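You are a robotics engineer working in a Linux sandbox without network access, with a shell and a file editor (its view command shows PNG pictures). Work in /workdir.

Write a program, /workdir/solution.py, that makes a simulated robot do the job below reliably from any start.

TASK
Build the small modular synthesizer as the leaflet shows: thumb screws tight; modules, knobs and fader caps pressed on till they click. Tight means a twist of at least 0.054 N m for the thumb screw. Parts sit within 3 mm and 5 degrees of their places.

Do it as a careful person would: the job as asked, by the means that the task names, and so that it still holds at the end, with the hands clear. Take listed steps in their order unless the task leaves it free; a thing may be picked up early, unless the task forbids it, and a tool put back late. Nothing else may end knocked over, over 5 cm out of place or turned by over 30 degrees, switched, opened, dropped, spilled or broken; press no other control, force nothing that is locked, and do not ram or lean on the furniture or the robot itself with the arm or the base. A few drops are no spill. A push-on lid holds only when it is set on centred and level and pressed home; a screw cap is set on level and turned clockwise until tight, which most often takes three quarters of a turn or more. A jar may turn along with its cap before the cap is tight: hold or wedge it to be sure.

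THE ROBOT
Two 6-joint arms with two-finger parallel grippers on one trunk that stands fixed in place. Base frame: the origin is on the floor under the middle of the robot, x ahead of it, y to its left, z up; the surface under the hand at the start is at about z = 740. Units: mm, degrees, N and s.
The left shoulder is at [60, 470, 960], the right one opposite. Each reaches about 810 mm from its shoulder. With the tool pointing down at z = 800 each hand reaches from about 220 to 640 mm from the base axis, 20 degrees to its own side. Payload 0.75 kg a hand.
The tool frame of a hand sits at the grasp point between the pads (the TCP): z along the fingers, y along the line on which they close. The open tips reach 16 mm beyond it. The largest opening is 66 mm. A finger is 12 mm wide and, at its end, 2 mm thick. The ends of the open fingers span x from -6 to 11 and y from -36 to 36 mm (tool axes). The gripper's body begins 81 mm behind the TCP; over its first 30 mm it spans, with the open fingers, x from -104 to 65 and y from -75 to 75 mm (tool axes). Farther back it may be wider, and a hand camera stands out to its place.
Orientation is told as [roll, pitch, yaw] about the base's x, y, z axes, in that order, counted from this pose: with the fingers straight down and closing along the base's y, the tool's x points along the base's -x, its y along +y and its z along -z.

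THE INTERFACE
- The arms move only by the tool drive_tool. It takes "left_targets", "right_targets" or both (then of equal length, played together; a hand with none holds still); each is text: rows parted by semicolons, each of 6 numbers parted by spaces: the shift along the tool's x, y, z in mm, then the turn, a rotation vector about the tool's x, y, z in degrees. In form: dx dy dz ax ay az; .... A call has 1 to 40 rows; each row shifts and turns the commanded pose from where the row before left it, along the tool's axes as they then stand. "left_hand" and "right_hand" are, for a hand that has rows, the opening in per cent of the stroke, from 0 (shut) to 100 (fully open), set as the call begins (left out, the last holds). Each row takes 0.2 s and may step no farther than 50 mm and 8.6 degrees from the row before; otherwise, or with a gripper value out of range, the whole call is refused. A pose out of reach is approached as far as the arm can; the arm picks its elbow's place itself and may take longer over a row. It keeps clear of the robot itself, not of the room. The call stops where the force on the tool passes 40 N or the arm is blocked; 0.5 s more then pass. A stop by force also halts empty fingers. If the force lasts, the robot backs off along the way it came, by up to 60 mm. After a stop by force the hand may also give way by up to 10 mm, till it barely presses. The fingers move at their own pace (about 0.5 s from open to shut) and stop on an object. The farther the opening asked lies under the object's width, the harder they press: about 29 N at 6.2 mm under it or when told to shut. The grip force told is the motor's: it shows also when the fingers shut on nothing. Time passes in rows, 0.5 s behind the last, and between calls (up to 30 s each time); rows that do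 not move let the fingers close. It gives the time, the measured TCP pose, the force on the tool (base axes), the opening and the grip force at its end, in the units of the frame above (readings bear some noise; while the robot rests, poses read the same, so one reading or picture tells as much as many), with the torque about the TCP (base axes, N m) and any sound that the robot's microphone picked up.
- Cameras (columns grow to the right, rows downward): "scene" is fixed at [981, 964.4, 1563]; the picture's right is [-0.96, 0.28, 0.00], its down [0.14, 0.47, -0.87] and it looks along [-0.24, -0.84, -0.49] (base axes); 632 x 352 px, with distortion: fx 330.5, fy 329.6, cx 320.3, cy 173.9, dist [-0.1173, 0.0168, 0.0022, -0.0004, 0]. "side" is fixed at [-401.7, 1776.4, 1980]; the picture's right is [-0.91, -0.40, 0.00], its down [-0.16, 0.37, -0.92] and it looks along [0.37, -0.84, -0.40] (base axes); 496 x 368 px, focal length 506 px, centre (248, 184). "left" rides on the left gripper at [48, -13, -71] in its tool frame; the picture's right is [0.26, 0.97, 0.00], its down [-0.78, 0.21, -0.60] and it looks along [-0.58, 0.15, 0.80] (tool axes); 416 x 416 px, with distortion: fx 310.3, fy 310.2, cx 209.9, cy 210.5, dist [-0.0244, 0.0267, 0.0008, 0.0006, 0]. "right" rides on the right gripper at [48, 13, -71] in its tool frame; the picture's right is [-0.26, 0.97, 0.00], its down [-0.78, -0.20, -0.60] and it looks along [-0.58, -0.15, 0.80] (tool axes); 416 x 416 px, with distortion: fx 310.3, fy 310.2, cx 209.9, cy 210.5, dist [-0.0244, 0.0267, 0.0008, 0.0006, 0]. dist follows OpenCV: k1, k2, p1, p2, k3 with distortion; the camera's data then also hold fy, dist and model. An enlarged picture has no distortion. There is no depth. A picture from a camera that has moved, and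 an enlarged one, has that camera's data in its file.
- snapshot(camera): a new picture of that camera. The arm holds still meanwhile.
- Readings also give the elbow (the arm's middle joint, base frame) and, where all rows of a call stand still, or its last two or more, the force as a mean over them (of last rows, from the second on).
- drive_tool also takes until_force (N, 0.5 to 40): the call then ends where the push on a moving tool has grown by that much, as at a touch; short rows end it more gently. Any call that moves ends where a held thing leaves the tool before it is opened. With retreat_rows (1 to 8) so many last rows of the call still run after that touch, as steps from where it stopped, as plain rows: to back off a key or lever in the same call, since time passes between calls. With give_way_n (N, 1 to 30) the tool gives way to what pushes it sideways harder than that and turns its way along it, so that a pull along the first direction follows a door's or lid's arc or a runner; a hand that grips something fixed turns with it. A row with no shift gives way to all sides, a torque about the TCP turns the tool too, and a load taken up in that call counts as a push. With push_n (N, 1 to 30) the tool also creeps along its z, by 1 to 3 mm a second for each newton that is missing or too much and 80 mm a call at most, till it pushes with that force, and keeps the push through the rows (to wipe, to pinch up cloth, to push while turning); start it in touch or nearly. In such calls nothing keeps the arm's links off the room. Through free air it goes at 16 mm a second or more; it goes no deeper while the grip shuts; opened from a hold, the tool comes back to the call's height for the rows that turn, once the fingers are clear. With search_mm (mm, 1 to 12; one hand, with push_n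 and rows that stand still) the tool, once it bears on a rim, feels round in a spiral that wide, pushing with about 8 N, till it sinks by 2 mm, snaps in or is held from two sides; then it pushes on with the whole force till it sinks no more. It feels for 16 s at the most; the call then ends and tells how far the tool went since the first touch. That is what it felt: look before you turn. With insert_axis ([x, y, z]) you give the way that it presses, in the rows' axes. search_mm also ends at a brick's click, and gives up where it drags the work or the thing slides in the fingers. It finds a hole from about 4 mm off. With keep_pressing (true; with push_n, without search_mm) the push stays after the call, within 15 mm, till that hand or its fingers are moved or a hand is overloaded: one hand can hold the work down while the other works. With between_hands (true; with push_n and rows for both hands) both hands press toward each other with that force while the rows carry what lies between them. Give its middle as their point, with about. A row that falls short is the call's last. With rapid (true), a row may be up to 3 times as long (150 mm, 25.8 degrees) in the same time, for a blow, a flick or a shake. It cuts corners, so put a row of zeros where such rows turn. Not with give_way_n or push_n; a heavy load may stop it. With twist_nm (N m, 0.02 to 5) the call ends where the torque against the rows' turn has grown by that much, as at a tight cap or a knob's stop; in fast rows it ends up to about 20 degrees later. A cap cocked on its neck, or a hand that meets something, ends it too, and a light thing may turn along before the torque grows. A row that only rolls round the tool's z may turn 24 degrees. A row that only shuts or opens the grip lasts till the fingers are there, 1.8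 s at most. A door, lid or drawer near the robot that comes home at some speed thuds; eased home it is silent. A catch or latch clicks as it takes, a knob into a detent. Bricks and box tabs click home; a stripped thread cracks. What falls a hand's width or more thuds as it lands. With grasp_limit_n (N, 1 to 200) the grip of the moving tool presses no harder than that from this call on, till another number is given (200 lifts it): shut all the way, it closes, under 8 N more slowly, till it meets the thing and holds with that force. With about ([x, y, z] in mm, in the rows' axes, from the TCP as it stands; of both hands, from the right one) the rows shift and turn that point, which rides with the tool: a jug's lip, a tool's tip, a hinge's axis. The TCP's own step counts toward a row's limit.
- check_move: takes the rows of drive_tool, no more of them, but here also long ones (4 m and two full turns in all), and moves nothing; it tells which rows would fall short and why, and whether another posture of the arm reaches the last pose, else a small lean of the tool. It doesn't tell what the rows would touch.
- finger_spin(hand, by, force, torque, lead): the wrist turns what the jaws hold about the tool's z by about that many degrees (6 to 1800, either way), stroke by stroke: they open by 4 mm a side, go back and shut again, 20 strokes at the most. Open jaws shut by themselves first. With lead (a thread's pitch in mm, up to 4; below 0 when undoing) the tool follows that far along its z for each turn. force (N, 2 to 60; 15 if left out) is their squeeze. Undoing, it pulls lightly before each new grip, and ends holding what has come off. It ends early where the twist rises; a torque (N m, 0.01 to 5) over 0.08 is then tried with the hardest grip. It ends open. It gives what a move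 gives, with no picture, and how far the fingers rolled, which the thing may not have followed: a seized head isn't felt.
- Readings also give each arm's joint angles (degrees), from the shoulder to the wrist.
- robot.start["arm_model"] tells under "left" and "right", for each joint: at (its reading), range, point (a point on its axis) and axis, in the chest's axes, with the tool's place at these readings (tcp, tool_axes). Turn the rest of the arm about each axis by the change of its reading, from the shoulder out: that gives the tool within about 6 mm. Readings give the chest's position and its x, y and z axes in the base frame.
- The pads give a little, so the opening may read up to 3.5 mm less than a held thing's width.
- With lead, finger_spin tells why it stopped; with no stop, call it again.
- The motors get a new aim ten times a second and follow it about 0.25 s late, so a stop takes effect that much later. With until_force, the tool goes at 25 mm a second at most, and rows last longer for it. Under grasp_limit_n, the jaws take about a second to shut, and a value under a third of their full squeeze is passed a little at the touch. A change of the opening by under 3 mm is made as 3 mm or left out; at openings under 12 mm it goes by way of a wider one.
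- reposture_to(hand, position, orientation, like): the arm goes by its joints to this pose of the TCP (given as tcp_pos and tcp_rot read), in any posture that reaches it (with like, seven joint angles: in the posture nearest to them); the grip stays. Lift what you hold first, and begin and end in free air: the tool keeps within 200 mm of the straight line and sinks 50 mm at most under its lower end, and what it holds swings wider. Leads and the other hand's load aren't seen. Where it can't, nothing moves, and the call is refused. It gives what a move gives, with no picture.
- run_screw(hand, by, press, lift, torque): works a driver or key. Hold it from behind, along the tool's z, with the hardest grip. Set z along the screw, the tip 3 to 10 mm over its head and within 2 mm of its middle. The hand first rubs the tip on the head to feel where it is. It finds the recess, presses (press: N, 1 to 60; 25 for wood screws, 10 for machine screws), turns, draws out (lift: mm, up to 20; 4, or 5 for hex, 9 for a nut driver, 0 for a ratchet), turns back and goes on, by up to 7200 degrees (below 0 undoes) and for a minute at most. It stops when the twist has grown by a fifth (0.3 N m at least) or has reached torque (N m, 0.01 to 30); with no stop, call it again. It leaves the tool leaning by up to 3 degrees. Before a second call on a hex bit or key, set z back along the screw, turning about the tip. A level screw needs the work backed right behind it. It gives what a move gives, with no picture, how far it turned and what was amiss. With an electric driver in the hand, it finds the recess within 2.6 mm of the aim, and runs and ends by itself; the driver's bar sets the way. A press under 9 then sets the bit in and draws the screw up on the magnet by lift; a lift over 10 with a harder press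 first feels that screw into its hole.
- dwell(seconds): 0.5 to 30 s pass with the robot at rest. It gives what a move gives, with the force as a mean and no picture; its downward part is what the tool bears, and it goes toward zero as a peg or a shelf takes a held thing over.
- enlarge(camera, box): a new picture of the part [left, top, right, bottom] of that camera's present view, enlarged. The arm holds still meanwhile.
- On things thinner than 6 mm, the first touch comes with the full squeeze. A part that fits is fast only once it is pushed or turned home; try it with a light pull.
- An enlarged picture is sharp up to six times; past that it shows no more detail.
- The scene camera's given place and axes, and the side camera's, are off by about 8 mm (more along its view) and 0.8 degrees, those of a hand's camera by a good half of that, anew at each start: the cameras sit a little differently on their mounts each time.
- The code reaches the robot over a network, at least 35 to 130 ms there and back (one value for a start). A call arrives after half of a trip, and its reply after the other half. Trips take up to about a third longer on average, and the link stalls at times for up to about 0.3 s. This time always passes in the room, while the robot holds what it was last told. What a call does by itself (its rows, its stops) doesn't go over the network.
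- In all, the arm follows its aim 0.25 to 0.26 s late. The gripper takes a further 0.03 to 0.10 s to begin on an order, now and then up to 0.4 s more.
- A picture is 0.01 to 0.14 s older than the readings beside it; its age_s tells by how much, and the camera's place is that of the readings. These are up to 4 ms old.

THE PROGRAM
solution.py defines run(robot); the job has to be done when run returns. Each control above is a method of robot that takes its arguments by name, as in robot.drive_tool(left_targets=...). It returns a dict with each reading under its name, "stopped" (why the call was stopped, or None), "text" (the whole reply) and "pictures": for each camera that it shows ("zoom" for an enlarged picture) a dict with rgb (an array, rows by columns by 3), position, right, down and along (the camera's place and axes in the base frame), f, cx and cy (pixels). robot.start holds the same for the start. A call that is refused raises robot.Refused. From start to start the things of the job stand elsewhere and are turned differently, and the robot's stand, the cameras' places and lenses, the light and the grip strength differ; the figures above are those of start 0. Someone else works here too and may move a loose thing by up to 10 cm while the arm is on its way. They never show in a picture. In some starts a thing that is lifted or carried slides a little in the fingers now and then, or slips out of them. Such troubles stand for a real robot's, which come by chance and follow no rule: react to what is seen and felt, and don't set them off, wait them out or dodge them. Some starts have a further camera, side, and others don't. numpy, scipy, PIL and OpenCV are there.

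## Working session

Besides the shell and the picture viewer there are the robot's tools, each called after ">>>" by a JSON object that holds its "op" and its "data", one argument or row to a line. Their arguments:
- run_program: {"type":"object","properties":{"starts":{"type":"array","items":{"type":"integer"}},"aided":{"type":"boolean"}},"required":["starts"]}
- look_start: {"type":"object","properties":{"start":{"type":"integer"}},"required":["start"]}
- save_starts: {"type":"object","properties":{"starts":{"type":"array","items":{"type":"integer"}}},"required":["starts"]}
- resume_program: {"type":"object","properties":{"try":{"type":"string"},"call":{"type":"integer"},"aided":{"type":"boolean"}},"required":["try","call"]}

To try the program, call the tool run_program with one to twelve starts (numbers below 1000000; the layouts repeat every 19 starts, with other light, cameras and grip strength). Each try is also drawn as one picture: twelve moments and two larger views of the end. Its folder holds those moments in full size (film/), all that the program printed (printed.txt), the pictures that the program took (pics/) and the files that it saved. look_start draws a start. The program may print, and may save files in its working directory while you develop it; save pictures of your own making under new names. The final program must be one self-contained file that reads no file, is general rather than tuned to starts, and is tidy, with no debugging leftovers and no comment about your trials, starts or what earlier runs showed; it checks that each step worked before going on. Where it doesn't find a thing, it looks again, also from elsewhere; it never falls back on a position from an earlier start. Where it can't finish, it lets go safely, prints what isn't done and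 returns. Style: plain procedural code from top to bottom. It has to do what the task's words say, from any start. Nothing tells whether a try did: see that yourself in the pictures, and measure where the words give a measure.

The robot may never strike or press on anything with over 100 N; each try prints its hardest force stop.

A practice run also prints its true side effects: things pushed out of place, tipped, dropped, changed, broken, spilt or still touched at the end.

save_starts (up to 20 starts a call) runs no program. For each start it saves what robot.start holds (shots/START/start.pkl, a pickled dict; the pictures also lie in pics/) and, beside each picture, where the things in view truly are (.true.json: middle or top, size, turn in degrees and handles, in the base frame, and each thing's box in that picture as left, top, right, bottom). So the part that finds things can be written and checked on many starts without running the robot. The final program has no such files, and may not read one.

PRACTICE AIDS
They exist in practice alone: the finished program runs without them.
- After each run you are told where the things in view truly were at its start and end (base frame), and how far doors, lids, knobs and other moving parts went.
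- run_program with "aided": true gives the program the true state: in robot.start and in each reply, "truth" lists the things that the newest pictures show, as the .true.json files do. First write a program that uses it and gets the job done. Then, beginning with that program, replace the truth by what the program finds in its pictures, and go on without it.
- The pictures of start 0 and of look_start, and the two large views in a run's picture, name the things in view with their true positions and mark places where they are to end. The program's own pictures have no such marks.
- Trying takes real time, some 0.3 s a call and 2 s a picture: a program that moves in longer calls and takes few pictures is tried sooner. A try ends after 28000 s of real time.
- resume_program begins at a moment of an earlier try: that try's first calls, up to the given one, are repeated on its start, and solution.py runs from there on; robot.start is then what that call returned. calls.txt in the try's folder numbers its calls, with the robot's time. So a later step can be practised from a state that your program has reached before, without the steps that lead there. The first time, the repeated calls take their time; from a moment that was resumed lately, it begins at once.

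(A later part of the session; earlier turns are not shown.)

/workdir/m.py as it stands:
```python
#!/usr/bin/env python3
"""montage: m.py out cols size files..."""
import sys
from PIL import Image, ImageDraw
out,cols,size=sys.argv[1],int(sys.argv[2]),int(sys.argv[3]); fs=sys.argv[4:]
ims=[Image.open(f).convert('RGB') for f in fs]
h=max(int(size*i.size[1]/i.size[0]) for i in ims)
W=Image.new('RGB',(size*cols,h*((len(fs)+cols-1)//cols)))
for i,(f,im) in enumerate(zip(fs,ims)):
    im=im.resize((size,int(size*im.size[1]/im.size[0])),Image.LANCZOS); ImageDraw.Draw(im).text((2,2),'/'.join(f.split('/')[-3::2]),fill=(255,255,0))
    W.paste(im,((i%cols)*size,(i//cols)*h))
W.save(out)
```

>>> {"op": "run_program", "data": {
  "starts": [10,11,12,13,14,15,16,17,18],
  "aided": true
}}

```text
start 10: the program ran to its end; ended at 5 s after 6 calls; force stops 0; side effects: none; picture: runs/005_start10/film.png
truly, at the start (base frame, mm): small synthesizer case middle [420.0, 124.0, 762.0], turned -91.0 degrees; walnut cheek middle [488.0, -155.0, 772.0], turned 0.0 degrees; walnut cheek middle [624.0, -80.0, 763.0], turned 0.0 degrees; oscillator module middle [378.0, 468.0, 773.0], turned -6.0 degrees; filter module middle [510.0, 453.0, 773.0], turned -6.0 degrees; envelope module middle [644.0, 466.0, 759.0], turned 111.0 degrees; mixer module middle [309.0, 475.0, 773.0], turned -6.0 degrees; output module middle [447.0, 460.0, 773.0], turned -6.0 degrees; thumb screw middle [425.0, -83.0, 763.0], turned -90.0 degrees; thumb screw middle [425.0, -119.0, 763.0], turned -90.0 degrees; thumb screw middle [457.0, -119.0, 756.0], turned 55.0 degrees; thumb screw middle [425.0, -191.0, 763.0], turned -90.0 degrees; thumb screw middle [444.0, -226.0, 756.0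], turned -123.0 degrees; red topped knob middle [370.0, -180.0, 757.0], turned -90.0 degrees; blue topped knob middle [299.0, -227.0, 757.0], turned -178.0 degrees; blue topped knob middle [370.0, -80.0, 757.0], turned -90.0 degrees
truly, at the end (base frame, mm): small synthesizer case middle [420.0, 124.0, 762.0], turned -91.0 degrees; walnut cheek middle [488.0, -155.0, 772.0], turned 0.0 degrees; walnut cheek middle [624.0, -80.0, 763.0], turned 0.0 degrees; oscillator module middle [378.0, 468.0, 773.0], turned -6.0 degrees; filter module middle [510.0, 453.0, 773.0], turned -6.0 degrees; envelope module middle [644.0, 466.0, 759.0], turned 111.0 degrees; mixer module middle [309.0, 475.0, 773.0], turned -6.0 degrees; output module middle [447.0, 460.0, 773.0], turned -6.0 degrees; thumb screw middle [425.0, -191.0, 763.0], turned -90.0 degrees; thumb screw middle [444.0, -226.0, 756.0], turned -123.0 degrees; red topped knob middle [290.0, -118.0, 757.0], turned 95.0 degrees; blue topped knob middle [299.0, -227.0, 757.0], turned -178.0 degrees; yellow topped knob middle [370.0, -230.0, 757.0], turned -90.0 degrees; green fader cap middle [412.0, -267.0, 746.0], turned -2.0 degrees; knob board middle [430.0, -155.0, 750.0], turned -90.0 degrees; module holder middle [444.0, 460.0, 757.0], turned -6.0 degrees
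t=1.8 right cmd [ 380. -300. 1090.] err [-0.5 -0.7  0.7] rot [ 0.6  0.2 -0.2] F [-10.9, -4.7, -6.1] M [0.16, -0.15, -0.02] w 66.0 0.0 stop None []
t=3.4 left cmd [ 330.  120. 1060.] err [-0.2  1.4  0.9] rot [ 0.  -0.3  0.4] F [-8.1, 9.7, -5.3] M [-0.07, -0.21, 0.01] w 66.0 0.2 stop None []
t=5.0 left cmd [ 400.  300. 1090.] err [-0.1  1.7  1. ] rot [-0.5  0.   0.1] F [-12.0, 4.6, -6.2] M [-0.19, -0.13, -0.02] w 66.0 0.1 stop None []
7.307722330093384 1798712923.339873

start 11: the program ran to its end; ended at 5 s after 6 calls; force stops 0; side effects: none; picture: runs/005_start11/film.png
truly, at the start (base frame, mm): small synthesizer case middle [460.0, 87.0, 762.0], turned -94.0 degrees; walnut cheek middle [438.0, -205.0, 772.0], turned 0.0 degrees; walnut cheek middle [560.0, -196.0, 748.0], turned -1.0 degrees; oscillator module middle [329.0, 360.0, 773.0], turned 0.0 degrees; filter module middle [462.0, 360.0, 773.0], turned 0.0 degrees; envelope module middle [526.0, 360.0, 773.0], turned 0.0 degrees; mixer module middle [260.0, 360.0, 773.0], turned 0.0 degrees; output module middle [398.0, 360.0, 773.0], turned 0.0 degrees; thumb screw middle [375.0, -133.0, 763.0], turned -90.0 degrees; thumb screw middle [404.0, -165.0, 756.0], turned -73.0 degrees; thumb screw middle [344.0, -247.0, 756.0], turned 115.0 degrees; thumb screw middle [403.0, -127.0, 756.0], turned 103.0 degrees; thumb screw middle [375.0, -277.0, 763.0], turned -90.0 degrees; red topped knob middle [320.0, -230.0, 757.0], turned -90.0 degrees; blue topped knob middle [516.0, -318.0, 748.0], turned -180.0 degrees; blue topped knob middle [338.0, -140.0, 757.0], turned 41.0 degrees
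truly, at the end (base frame, mm): small synthesizer case middle [460.0, 87.0, 762.0], turned -94.0 degrees; walnut cheek middle [438.0, -205.0, 772.0], turned 0.0 degrees; walnut cheek middle [560.0, -196.0, 748.0], turned -1.0 degrees; oscillator module middle [329.0, 360.0, 773.0], turned 0.0 degrees; filter module middle [462.0, 360.0, 773.0], turned 0.0 degrees; envelope module middle [526.0, 360.0, 773.0], turned 0.0 degrees; mixer module middle [260.0, 360.0, 773.0], turned 0.0 degrees; output module middle [398.0, 360.0, 773.0], turned 0.0 degrees; thumb screw middle [344.0, -247.0, 756.0], turned 115.0 degrees; thumb screw middle [375.0, -277.0, 763.0], turned -90.0 degrees; red topped knob middle [251.0, -193.0, 757.0], turned 19.0 degrees; red topped knob middle [320.0, -230.0, 757.0], turned -90.0 degrees; blue topped knob middle [516.0, -318.0, 748.0], turned -180.0 degrees; yellow topped knob middle [320.0, -280.0, 757.0], turned -90.0 degrees; white topped knob middle [265.0, -130.0, 757.0], turned -90.0 degrees; green fader cap middle [470.0, -221.0, 755.0], turned 134.0 degrees
t=1.4 right cmd [ 380. -300. 1090.] err [-3.   1.8 -0.3] rot [-0.  -0.3 -0.5] F [-10.7, -5.5, -5.5] M [0.0, -0.13, -0.04] w 66.0 0.0 stop None []
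t=3.0 left cmd [ 330.  120. 1060.] err [-0.1  0.4  1.3] rot [-0.  -0.4  0.4] F [-9.4, 11.9, -6.6] M [-0.18, -0.16, 0.06] w 66.0 0.0 stop None []
t=4.6 left cmd [ 400.  300. 1090.] err [ 1.6 -1.1  0.5] rot [-0.5 -0.2  0.3] F [-13.2, 5.6, -6.7] M [-0.08, -0.18, 0.03] w 66.0 0.1 stop None []
6.428613185882568 1798712921.7190487

start 12: the program ran to its end; ended at 5 s after 6 calls; force stops 0; side effects: none; picture: runs/005_start12/film.png
truly, at the start (base frame, mm): small synthesizer case middle [450.0, 23.0, 762.0], turned -82.0 degrees; walnut cheek middle [438.0, -255.0, 772.0], turned 0.0 degrees; walnut cheek middle [591.0, -272.0, 763.0], turned -152.0 degrees; oscillator module middle [333.0, 362.0, 773.0], turned -8.0 degrees; filter module middle [465.0, 343.0, 773.0], turned -8.0 degrees; envelope module middle [528.0, 334.0, 773.0], turned -8.0 degrees; mixer module middle [265.0, 372.0, 773.0], turned -8.0 degrees; output module middle [402.0, 352.0, 773.0], turned -8.0 degrees; green fader cap middle [475.0, -373.0, 749.0], turned -84.0 degrees; knob board middle [380.0, -255.0, 750.0], turned -90.0 degrees; yellow plug middle [671.0, -416.0, 751.0], turned 0.0 degrees; yellow patch lead middle [691.0, -310.0, 748.0]; yellow plug middle [711.0, -416.0, 751.0], turned 0.0 degrees; module holder middle [399.0, 352.0, 757.0], turned -8.0 degrees; black cable mat middle [730.0, -335.0, 742.0], turned -90.0 degrees; synthesizer leaflet middle [724.0, 28.0, 873.0], turned -87.0 degrees
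truly, at the end (base frame, mm): small synthesizer case middle [450.0, 23.0, 762.0], turned -82.0 degrees; walnut cheek middle [438.0, -255.0, 772.0], turned 0.0 degrees; walnut cheek middle [591.0, -272.0, 763.0], turned -152.0 degrees; oscillator module middle [333.0, 362.0, 773.0], turned -8.0 degrees; filter module middle [465.0, 343.0, 773.0], turned -8.0 degrees; envelope module middle [528.0, 334.0, 773.0], turned -8.0 degrees; mixer module middle [265.0, 372.0, 773.0], turned -8.0 degrees; output module middle [402.0, 352.0, 773.0], turned -8.0 degrees; thumb screw middle [397.0, -190.0, 756.0], turned 176.0 degrees; thumb screw middle [397.0, -254.0, 756.0], turned 168.0 degrees; thumb screw middle [408.0, -340.0, 756.0], turned -101.0 degrees; thumb screw middle [375.0, -291.0, 763.0], turned -90.0 degrees; thumb screw middle [375.0, -327.0, 763.0], turned -90.0 degrees; red topped knob middle [285.0, -231.0, 757.0], turned 120.0 degrees; red topped knob middle [345.0, -280.0, 757.0], turned -178.0 degrees; blue topped knob middle [271.0, -272.0, 757.0], turned 105.0 degrees
t=1.4 right cmd [ 380. -300. 1090.] err [ 0.  -2.5  0.5] rot [-0.  -0.6 -0.2] F [-9.0, -4.4, -4.2] M [-0.04, -0.15, -0.05] w 66.0 0.1 stop None []
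t=3.0 left cmd [ 330.  120. 1060.] err [  0.5  -1.7 -12.6] rot [0.7 0.7 0.2] F [2.6, -3.4, -3.4] M [-0.17, -0.05, 0.04] w 66.0 0.0 stop None []
t=4.7 left cmd [ 400.  300. 1090.] err [-1.3  2.2 -0.8] rot [-0.6 -0.1  0.4] F [-10.7, 5.2, -5.3] M [-0.08, -0.13, 0.05] w 66.0 0.0 stop None []
6.299485921859741 1798712953.127657

start 13: the program ran to its end; ended at 5 s after 6 calls; force stops 0; side effects: none; picture: runs/005_start13/film.png
truly, at the start (base frame, mm): small synthesizer case middle [419.0, -81.0, 762.0], turned -90.0 degrees; walnut cheek middle [488.0, -355.0, 772.0], turned 0.0 degrees; walnut cheek middle [635.0, -302.0, 763.0], turned -178.0 degrees; oscillator module middle [376.0, 241.0, 773.0], turned 9.0 degrees; filter module middle [507.0, 262.0, 773.0], turned 9.0 degrees; envelope module middle [630.0, 339.0, 759.0], turned -142.0 degrees; mixer module middle [308.0, 230.0, 773.0], turned 9.0 degrees; output module middle [444.0, 252.0, 773.0], turned 9.0 degrees; thumb screw middle [455.0, -363.0, 755.0], turned 80.0 degrees; thumb screw middle [454.0, -285.0, 755.0], turned 68.0 degrees; thumb screw middle [404.0, -360.0, 755.0], turned -168.0 degrees; thumb screw middle [425.0, -391.0, 763.0], turned -90.0 degrees; thumb screw middle [406.0, -430.0, 756.0], turned -8.0 degrees; red topped knob middle [315.0, -330.0, 757.0], turned -90.0 degrees; red topped knob middle [370.0, -380.0, 757.0], turned -90.0 degrees; blue topped knob middle [365.0, -482.0, 748.0], turned 166.0 degrees
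truly, at the end (base frame, mm): small synthesizer case middle [419.0, -81.0, 762.0], turned -90.0 degrees; walnut cheek middle [488.0, -355.0, 772.0], turned 0.0 degrees; walnut cheek middle [635.0, -302.0, 763.0], turned -178.0 degrees; oscillator module middle [376.0, 241.0, 773.0], turned 9.0 degrees; filter module middle [507.0, 262.0, 773.0], turned 9.0 degrees; envelope module middle [630.0, 339.0, 759.0], turned -142.0 degrees; mixer module middle [308.0, 230.0, 773.0], turned 9.0 degrees; output module middle [444.0, 252.0, 773.0], turned 9.0 degrees; thumb screw middle [455.0, -363.0, 755.0], turned 80.0 degrees; thumb screw middle [454.0, -285.0, 755.0], turned 68.0 degrees; thumb screw middle [404.0, -360.0, 755.0], turned -168.0 degrees; thumb screw middle [425.0, -391.0, 763.0], turned -90.0 degrees; thumb screw middle [406.0, -430.0, 756.0], turned -8.0 degrees; red topped knob middle [315.0, -330.0, 757.0], turned -90.0 degrees; red topped knob middle [370.0, -380.0, 757.0], turned -90.0 degrees; blue topped knob middle [365.0, -482.0, 748.0], turned 166.0 degrees
t=1.6 right cmd [ 380. -300. 1090.] err [-0.6 -3.2 -1.7] rot [-0.3 -0.2 -0. ] F [-9.5, -3.9, -6.1] M [0.0, -0.17, 0.01] w 65.9 0.0 stop None []
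t=3.1 left cmd [ 330.  120. 1060.] err [ 2.9  0.1 -8.3] rot [0.2 0.5 0.5] F [6.2, -7.9, 0.8] M [-0.17, -0.08, 0.02] w 65.9 0.0 stop None []
t=4.7 left cmd [ 400.  300. 1090.] err [-0.2  1.5  0. ] rot [-0.8  0.1  0.3] F [-11.5, 5.1, -5.9] M [-0.1, -0.17, 0.03] w 65.9 0.1 stop None []
6.25381326675415 1798712892.0856543

start 14: the program ran to its end; ended at 5 s after 6 calls; force stops 0; side effects: none; picture: runs/005_start14/film.png
truly, at the start (base frame, mm): small synthesizer case middle [399.0, -8.0, 762.0], turned -116.0 degrees; walnut cheek middle [438.0, -305.0, 772.0], turned 0.0 degrees; walnut cheek middle [556.0, -353.0, 769.0], turned -128.0 degrees; oscillator module middle [327.0, 267.0, 773.0], turned 6.0 degrees; filter module middle [459.0, 281.0, 773.0], turned 6.0 degrees; envelope module middle [597.0, 352.0, 759.0], turned 147.0 degrees; mixer module middle [258.0, 259.0, 773.0], turned 6.0 degrees; output module middle [395.0, 274.0, 773.0], turned 6.0 degrees; thumb screw middle [404.0, -271.0, 755.0], turned -110.0 degrees; thumb screw middle [375.0, -269.0, 763.0], turned -90.0 degrees; thumb screw middle [403.0, -223.0, 755.0], turned -19.0 degrees; thumb screw middle [346.0, -237.0, 755.0], turned -102.0 degrees; thumb screw middle [375.0, -377.0, 763.0], turned -90.0 degrees; red topped knob middle [265.0, -280.0, 757.0], turned -90.0 degrees; red topped knob middle [320.0, -330.0, 757.0], turned -90.0 degrees; blue topped knob middle [245.0, -398.0, 757.0], turned -57.0 degrees
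truly, at the end (base frame, mm): small synthesizer case middle [399.0, -8.0, 762.0], turned -116.0 degrees; walnut cheek middle [438.0, -305.0, 772.0], turned 0.0 degrees; walnut cheek middle [556.0, -353.0, 769.0], turned -128.0 degrees; oscillator module middle [327.0, 267.0, 773.0], turned 6.0 degrees; filter module middle [459.0, 281.0, 773.0], turned 6.0 degrees; envelope module middle [597.0, 352.0, 759.0], turned 147.0 degrees; mixer module middle [258.0, 259.0, 773.0], turned 6.0 degrees; output module middle [395.0, 274.0, 773.0], turned 6.0 degrees; thumb screw middle [404.0, -271.0, 755.0], turned -110.0 degrees; thumb screw middle [375.0, -269.0, 763.0], turned -90.0 degrees; thumb screw middle [403.0, -223.0, 755.0], turned -19.0 degrees; thumb screw middle [346.0, -237.0, 755.0], turned -102.0 degrees; thumb screw middle [375.0, -377.0, 763.0], turned -90.0 degrees; red topped knob middle [265.0, -280.0, 757.0], turned -90.0 degrees; red topped knob middle [320.0, -330.0, 757.0], turned -90.0 degrees; blue topped knob middle [245.0, -398.0, 757.0], turned -57.0 degrees
t=1.4 right cmd [ 380. -300. 1090.] err [ 0.3 -0.9  0.4] rot [-0.3 -0.5 -0.6] F [-8.5, -4.2, -4.5] M [-0.03, -0.15, -0.02] w 66.0 0.0 stop None []
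t=3.0 left cmd [ 330.  120. 1060.] err [ 2.4 -3.2 -4.6] rot [0.1 0.1 0.4] F [10.3, -13.1, 4.9] M [-0.23, -0.13, 0.02] w 66.0 0.1 stop None []
t=4.6 left cmd [ 400.  300. 1090.] err [-1.  -1.1 -0.9] rot [-0.8 -0.2  0.4] F [-12.6, 5.9, -5.7] M [-0.16, -0.18, 0.05] w 66.0 0.0 stop None []
5.4107582569122314 1798712890.8360138

start 15: the program ran to its end; ended at 5 s after 6 calls; force stops 0; side effects: none; picture: runs/005_start15/film.png
truly, at the start (base frame, mm): small synthesizer case middle [542.0, -68.0, 762.0], turned -103.0 degrees; walnut cheek middle [538.0, -355.0, 772.0], turned 0.0 degrees; walnut cheek middle [668.0, -433.0, 763.0], turned -149.0 degrees; oscillator module middle [430.0, 187.0, 773.0], turned -2.0 degrees; filter module middle [563.0, 183.0, 773.0], turned -2.0 degrees; envelope module middle [627.0, 181.0, 773.0], turned -2.0 degrees; mixer module middle [361.0, 189.0, 773.0], turned -2.0 degrees; output module middle [499.0, 185.0, 773.0], turned -2.0 degrees; thumb screw middle [475.0, -283.0, 763.0], turned -90.0 degrees; thumb screw middle [475.0, -319.0, 763.0], turned -90.0 degrees; thumb screw middle [501.0, -309.0, 756.0], turned -157.0 degrees; thumb screw middle [503.0, -398.0, 756.0], turned -159.0 degrees; thumb screw middle [502.0, -348.0, 756.0], turned 24.0 degrees; red topped knob middle [438.0, -370.0, 757.0], turned -41.0 degrees; blue topped knob middle [444.0, -276.0, 757.0], turned -101.0 degrees; yellow topped knob middle [420.0, -430.0, 757.0], turned -90.0 degrees
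truly, at the end (base frame, mm): small synthesizer case middle [542.0, -68.0, 762.0], turned -103.0 degrees; walnut cheek middle [538.0, -355.0, 772.0], turned 0.0 degrees; walnut cheek middle [668.0, -433.0, 763.0], turned -149.0 degrees; oscillator module middle [430.0, 187.0, 773.0], turned -2.0 degrees; filter module middle [563.0, 183.0, 773.0], turned -2.0 degrees; envelope module middle [627.0, 181.0, 773.0], turned -2.0 degrees; mixer module middle [361.0, 189.0, 773.0], turned -2.0 degrees; output module middle [499.0, 185.0, 773.0], turned -2.0 degrees; thumb screw middle [475.0, -283.0, 763.0], turned -90.0 degrees; thumb screw middle [475.0, -319.0, 763.0], turned -90.0 degrees; thumb screw middle [501.0, -309.0, 756.0], turned -157.0 degrees; thumb screw middle [503.0, -398.0, 756.0], turned -159.0 degrees; thumb screw middle [502.0, -348.0, 756.0], turned 24.0 degrees; red topped knob middle [365.0, -330.0, 757.0], turned -90.0 degrees; red topped knob middle [438.0, -370.0, 757.0], turned -41.0 degrees; blue topped knob middle [365.0, -430.0, 757.0], turned -90.0 degrees
t=1.4 right cmd [ 380. -300. 1090.] err [ 0.1 -4.4 -1.8] rot [-0.  -0.5 -0. ] F [-9.6, -4.4, -5.0] M [0.01, -0.16, 0.04] w 66.0 0.1 stop None []
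t=3.1 left cmd [ 330.  120. 1060.] err [ 3.2 -1.6 -3.7] rot [0.4 0.4 0.1] F [8.9, -10.1, 2.4] M [-0.16, -0.19, 0.03] w 66.0 0.1 stop None []
t=4.8 left cmd [ 400.  300. 1090.] err [-2.1 -1.6  2.5] rot [-0.8 -0.   0.2] F [-11.8, 5.7, -7.1] M [-0.18, -0.17, 0.01] w 66.0 0.1 stop None []
5.705492258071899 1798712891.5952427

start 16: the program ran to its end; ended at 5 s after 6 calls; force stops 0; side effects: none; picture: runs/005_start16/film.png
truly, at the start (base frame, mm): small synthesizer case middle [498.0, -10.0, 762.0], turned -97.0 degrees; walnut cheek middle [488.0, -305.0, 772.0], turned 0.0 degrees; walnut cheek middle [652.0, -310.0, 763.0], turned -162.0 degrees; oscillator module middle [384.0, 270.0, 773.0], turned 4.0 degrees; filter module middle [516.0, 280.0, 773.0], turned 4.0 degrees; envelope module middle [580.0, 284.0, 773.0], turned 4.0 degrees; mixer module middle [315.0, 265.0, 773.0], turned 4.0 degrees; output module middle [452.0, 275.0, 773.0], turned 4.0 degrees; thumb screw middle [449.0, -230.0, 756.0], turned -173.0 degrees; thumb screw middle [425.0, -269.0, 763.0], turned -90.0 degrees; thumb screw middle [459.0, -343.0, 756.0], turned -70.0 degrees; thumb screw middle [425.0, -341.0, 763.0], turned -90.0 degrees; thumb screw middle [450.0, -386.0, 756.0], turned 129.0 degrees; white topped knob middle [384.0, -195.0, 748.0], turned 0.0 degrees; green fader cap middle [370.0, -280.0, 757.0], turned -90.0 degrees; knob board middle [430.0, -305.0, 750.0], turned -90.0 degrees
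truly, at the end (base frame, mm): small synthesizer case middle [498.0, -10.0, 762.0], turned -97.0 degrees; walnut cheek middle [488.0, -305.0, 772.0], turned 0.0 degrees; walnut cheek middle [652.0, -310.0, 763.0], turned -162.0 degrees; oscillator module middle [384.0, 270.0, 773.0], turned 4.0 degrees; filter module middle [516.0, 280.0, 773.0], turned 4.0 degrees; envelope module middle [580.0, 284.0, 773.0], turned 4.0 degrees; mixer module middle [315.0, 265.0, 773.0], turned 4.0 degrees; output module middle [452.0, 275.0, 773.0], turned 4.0 degrees; thumb screw middle [449.0, -230.0, 756.0], turned -173.0 degrees; thumb screw middle [425.0, -269.0, 763.0], turned -90.0 degrees; thumb screw middle [459.0, -343.0, 756.0], turned -70.0 degrees; thumb screw middle [425.0, -341.0, 763.0], turned -90.0 degrees; thumb screw middle [450.0, -386.0, 756.0], turned 129.0 degrees; red topped knob middle [315.0, -280.0, 757.0], turned -90.0 degrees; red topped knob middle [370.0, -330.0, 757.0], turned -90.0 degrees; blue topped knob middle [360.0, -419.0, 748.0], turned 132.0 degrees
t=1.4 right cmd [ 380. -300. 1090.] err [-0.9  0.1  0.4] rot [ 0.  -0.5 -0.2] F [-10.1, -5.3, -5.2] M [-0.01, -0.12, -0.02] w 66.0 0.0 stop None []
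t=3.0 left cmd [ 330.  120. 1060.] err [ 1.1 -1.5 -8.5] rot [0.9 0.6 0.1] F [1.8, -1.0, -4.1] M [-0.11, -0.14, 0.02] w 66.0 0.1 stop None []
t=4.7 left cmd [ 400.  300. 1090.] err [1.5 0.7 0. ] rot [-0.7  0.1  0.1] F [-7.7, 3.7, -4.9] M [-0.13, -0.19, 0.02] w 66.0 0.1 stop None []
6.35343074798584 1798712923.4641738

start 17: the program ran to its end; ended at 5 s after 6 calls; force stops 0; side effects: none; picture: runs/005_start17/film.png
truly, at the start (base frame, mm): small synthesizer case middle [420.0, -11.0, 762.0], turned -97.0 degrees; walnut cheek middle [438.0, -305.0, 772.0], turned 0.0 degrees; walnut cheek middle [571.0, -286.0, 748.0], turned -9.0 degrees; oscillator module middle [329.0, 279.0, 773.0], turned 15.0 degrees; filter module middle [457.0, 314.0, 773.0], turned 15.0 degrees; envelope module middle [519.0, 330.0, 773.0], turned 15.0 degrees; mixer module middle [262.0, 261.0, 773.0], turned 15.0 degrees; output module middle [395.0, 297.0, 773.0], turned 15.0 degrees; thumb screw middle [353.0, -222.0, 755.0], turned 35.0 degrees; thumb screw middle [403.0, -383.0, 755.0], turned 61.0 degrees; thumb screw middle [398.0, -300.0, 755.0], turned 42.0 degrees; thumb screw middle [348.0, -361.0, 755.0], turned 149.0 degrees; thumb screw middle [400.0, -243.0, 755.0], turned 136.0 degrees; red topped knob middle [253.0, -417.0, 748.0], turned -32.0 degrees; red topped knob middle [316.0, -318.0, 757.0], turned -8.0 degrees; blue topped knob middle [320.0, -230.0, 757.0], turned -90.0 degrees
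truly, at the end (base frame, mm): small synthesizer case middle [420.0, -11.0, 762.0], turned -97.0 degrees; walnut cheek middle [438.0, -305.0, 772.0], turned 0.0 degrees; walnut cheek middle [571.0, -286.0, 748.0], turned -9.0 degrees; oscillator module middle [329.0, 279.0, 773.0], turned 15.0 degrees; filter module middle [457.0, 314.0, 773.0], turned 15.0 degrees; envelope module middle [519.0, 330.0, 773.0], turned 15.0 degrees; mixer module middle [262.0, 261.0, 773.0], turned 15.0 degrees; output module middle [395.0, 297.0, 773.0], turned 15.0 degrees; thumb screw middle [353.0, -222.0, 755.0], turned 35.0 degrees; thumb screw middle [403.0, -383.0, 755.0], turned 61.0 degrees; thumb screw middle [398.0, -300.0, 755.0], turned 42.0 degrees; thumb screw middle [348.0, -361.0, 755.0], turned 149.0 degrees; thumb screw middle [400.0, -243.0, 755.0], turned 136.0 degrees; red topped knob middle [253.0, -417.0, 748.0], turned -32.0 degrees; red topped knob middle [316.0, -318.0, 757.0], turned -8.0 degrees; blue topped knob middle [262.0, -273.0, 757.0], turned -117.0 degrees
t=1.4 right cmd [ 380. -300. 1090.] err [-0.2 -0.4  0.8] rot [ 0.3 -0.2 -0.1] F [-10.2, -4.2, -5.2] M [0.11, -0.12, 0.01] w 66.0 0.0 stop None []
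t=3.0 left cmd [ 330.  120. 1060.] err [-0.3 -0.6  3.8] rot [-0.9 -0.5  0.3] F [-3.3, 1.2, 0.4] M [-0.17, -0.13, 0.05] w 66.0 0.1 stop None []
t=4.6 left cmd [ 400.  300. 1090.] err [ 3.3 -0.6 -2.1] rot [-1.3 -1.5  0.7] F [-16.7, 5.9, -13.8] M [-1.07, -2.29, 0.26] w 66.0 0.0 stop None []
5.767893075942993 1798712891.7185028

start 18: the program ran to its end; ended at 5 s after 6 calls; force stops 0; side effects: none; picture: runs/005_start18/film.png
truly, at the start (base frame, mm): small synthesizer case middle [468.0, 84.0, 762.0], turned -71.0 degrees; walnut cheek middle [488.0, -205.0, 772.0], turned 0.0 degrees; walnut cheek middle [548.0, -272.0, 772.0], turned -179.0 degrees; oscillator module middle [389.0, 339.0, 773.0], turned 0.0 degrees; filter module middle [522.0, 339.0, 773.0], turned 0.0 degrees; envelope module middle [649.0, 358.0, 764.0], turned 90.0 degrees; mixer module middle [320.0, 340.0, 773.0], turned 0.0 degrees; output module middle [458.0, 339.0, 773.0], turned 0.0 degrees; thumb screw middle [425.0, -133.0, 763.0], turned -90.0 degrees; thumb screw middle [456.0, -125.0, 755.0], turned -46.0 degrees; thumb screw middle [425.0, -205.0, 763.0], turned -90.0 degrees; thumb screw middle [425.0, -241.0, 763.0], turned -90.0 degrees; thumb screw middle [425.0, -277.0, 763.0], turned -90.0 degrees; red topped knob middle [315.0, -180.0, 757.0], turned -90.0 degrees; red topped knob middle [392.0, -207.0, 757.0], turned -83.0 degrees; blue topped knob middle [324.0, -322.0, 748.0], turned 3.0 degrees
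truly, at the end (base frame, mm): small synthesizer case middle [468.0, 84.0, 762.0], turned -71.0 degrees; walnut cheek middle [488.0, -205.0, 772.0], turned 0.0 degrees; walnut cheek middle [548.0, -272.0, 772.0], turned -179.0 degrees; oscillator module middle [389.0, 339.0, 773.0], turned 0.0 degrees; filter module middle [522.0, 339.0, 773.0], turned 0.0 degrees; envelope module middle [649.0, 358.0, 764.0], turned 90.0 degrees; mixer module middle [320.0, 340.0, 773.0], turned 0.0 degrees; output module middle [458.0, 339.0, 773.0], turned 0.0 degrees; thumb screw middle [425.0, -205.0, 763.0], turned -90.0 degrees; thumb screw middle [425.0, -241.0, 763.0], turned -90.0 degrees; thumb screw middle [425.0, -277.0, 763.0], turned -90.0 degrees; red topped knob middle [315.0, -180.0, 757.0], turned -90.0 degrees; red topped knob middle [392.0, -207.0, 757.0], turned -83.0 degrees; blue topped knob middle [324.0, -322.0, 748.0], turned 3.0 degrees; blue topped knob middle [370.0, -130.0, 757.0], turned -90.0 degrees; yellow topped knob middle [370.0, -280.0, 757.0], turned -90.0 degrees
t=1.6 right cmd [ 380. -300. 1090.] err [-1.9  0.1  1.3] rot [ 0.6 -0.2 -0.5] F [-9.5, -5.0, -5.5] M [0.19, -0.19, -0.01] w 66.0 0.1 stop None []
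t=3.2 left cmd [ 330.  120. 1060.] err [0.3 2.  0.8] rot [-0.  -0.2  0.5] F [-7.5, 10.2, -5.5] M [-0.15, -0.13, 0.01] w 66.0 0.0 stop None []
t=4.8 left cmd [ 400.  300. 1090.] err [ 0.4 -0.8  0.8] rot [-0.5 -0.2  0.3] F [-9.9, 5.1, -5.2] M [-0.05, -0.2, 0.06] w 66.0 0.0 stop None []
6.931042194366455 1798712924.1071873
```

```bash
cd /workdir
ls runs/004_start1/pics; ./m.py v/a.png 3 660 runs/004_start[1-9]/pics/00[1-3]_right.png; ./m.py v/b.png 3 660 runs/005_start1?/pics/00[1-3]_right.png
```

```text
000_left.json
000_left.png
000_right.json
000_right.png
000_scene.json
000_scene.png
000_side.json
000_side.png
002_right.json
002_right.png
004_left.json
004_left.png
006_left.json
006_left.png
```

View /workdir/v/a.png

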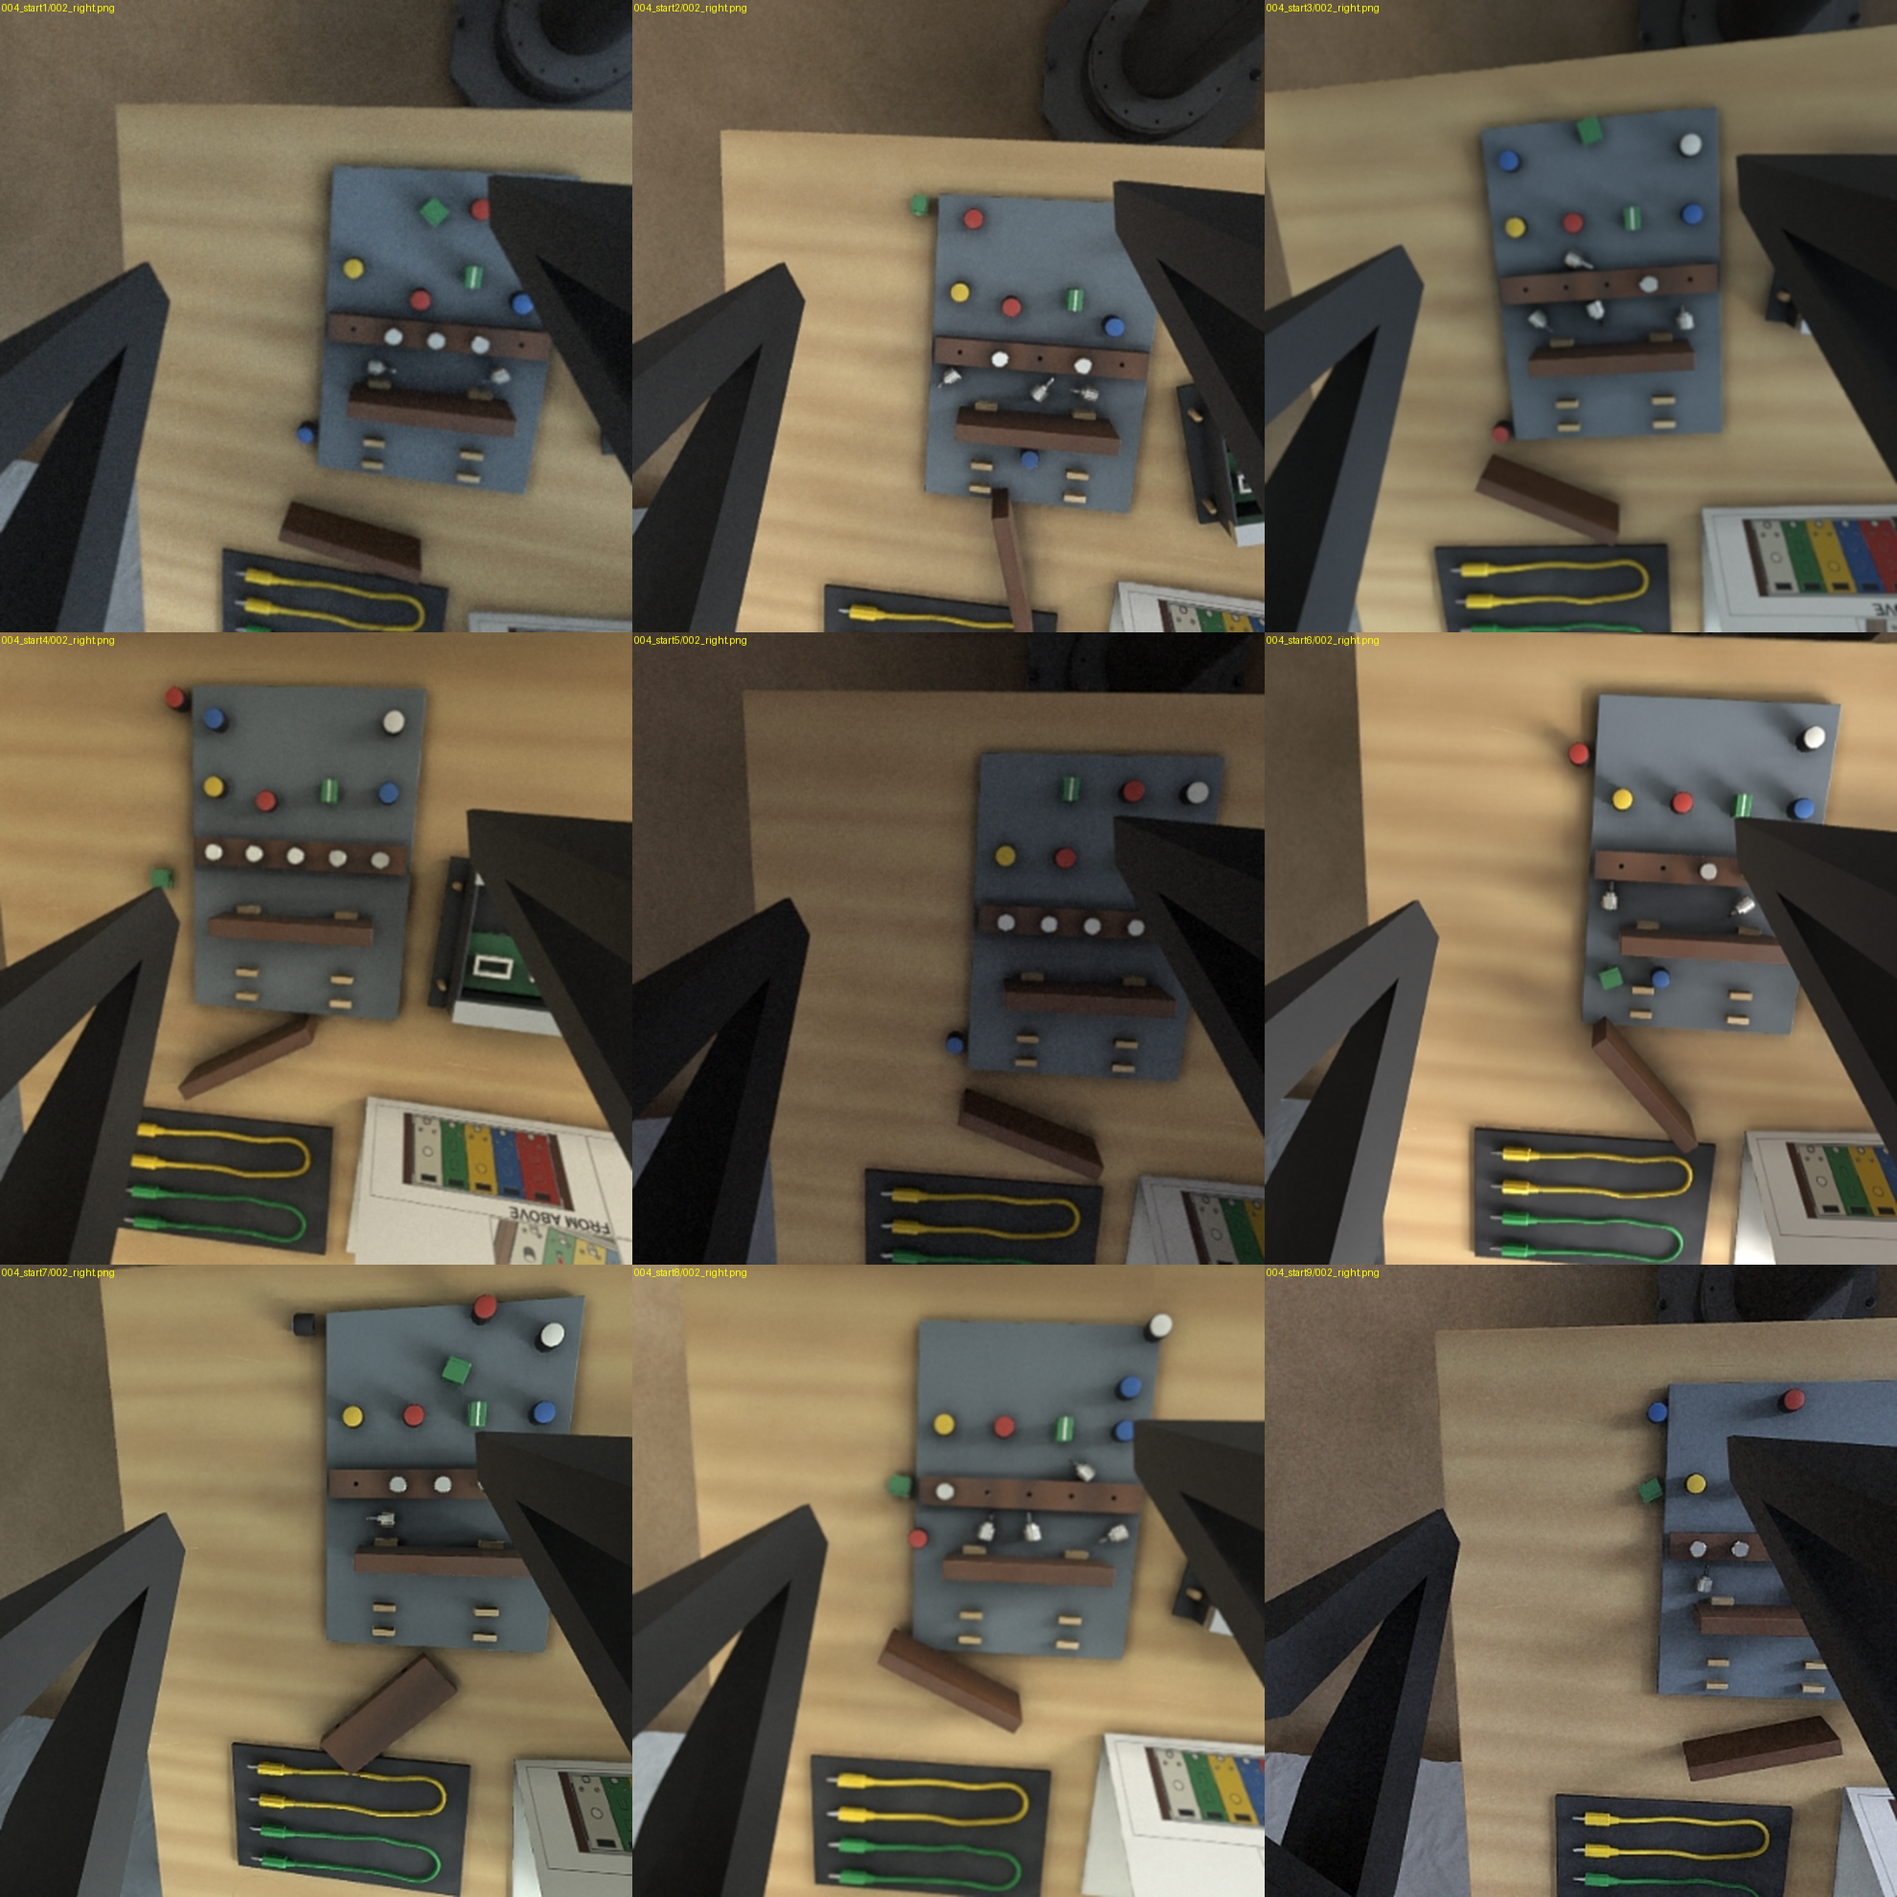

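View /workdir/v/b.png

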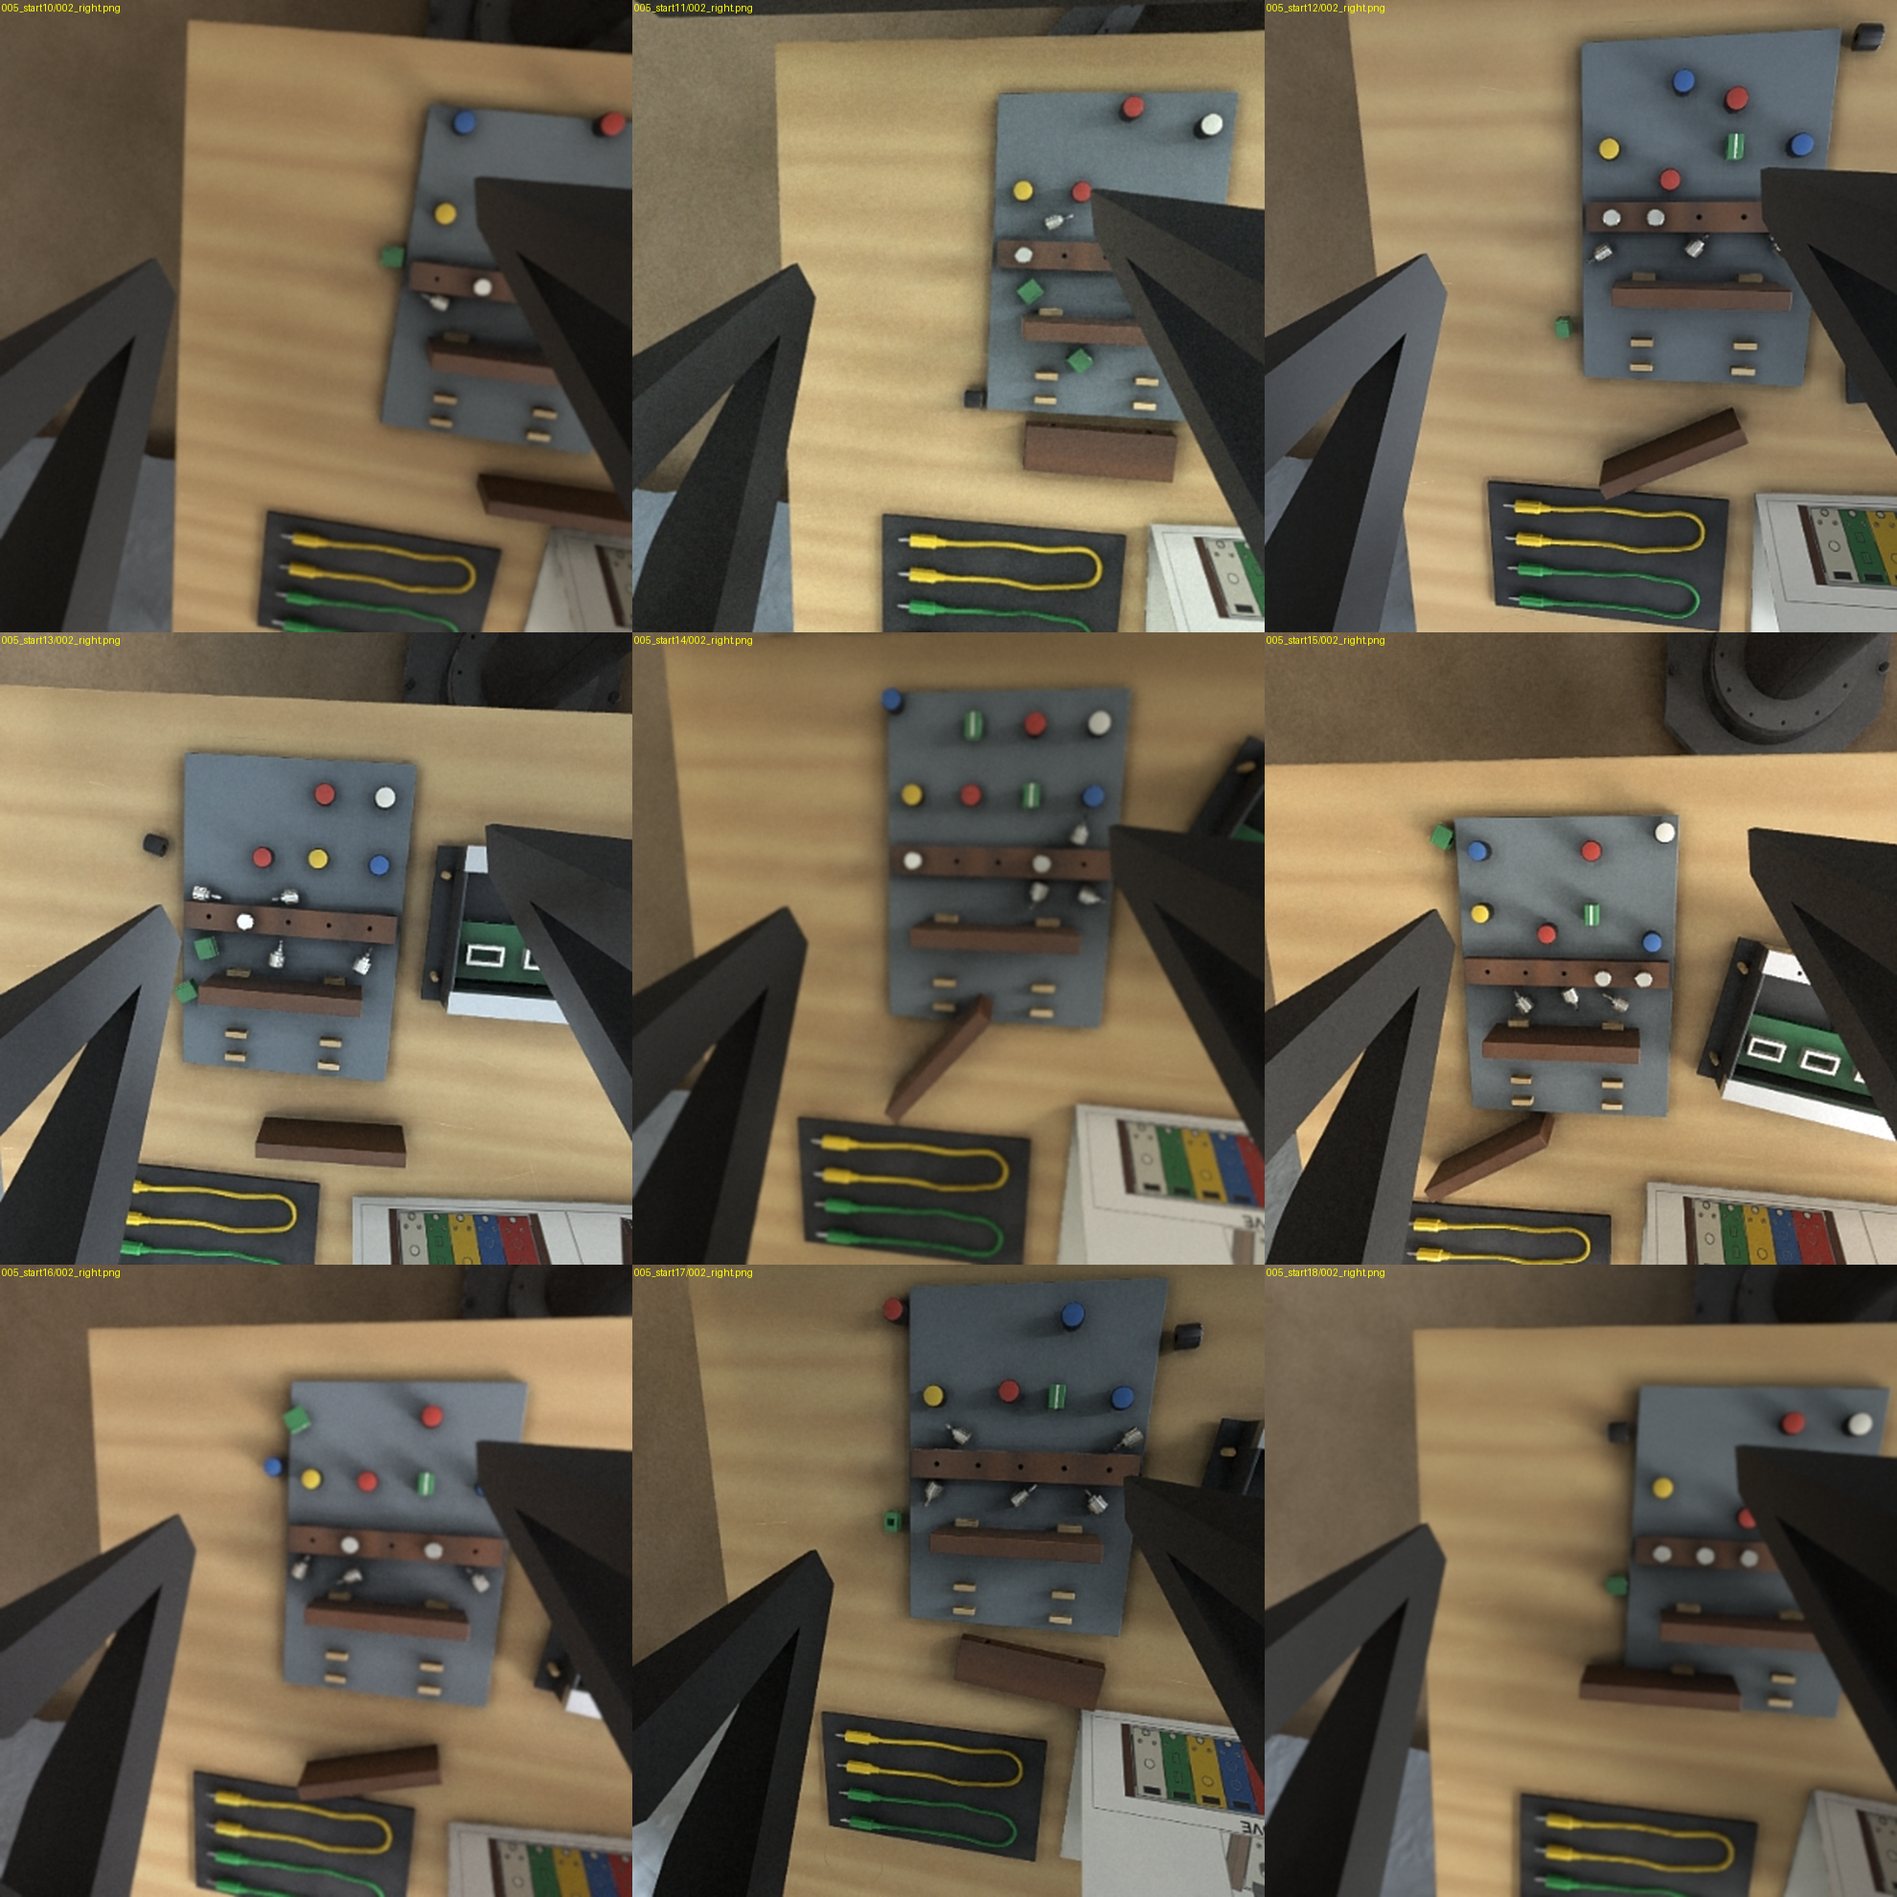

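```bash
cd /workdir
./m.py v/a.png 5 380 runs/004_start[1-9]/pics/006_left.png runs/005_start1?/pics/006_left.png runs/004_start[19]/pics/004_left.png
```

```text
(no output)
```

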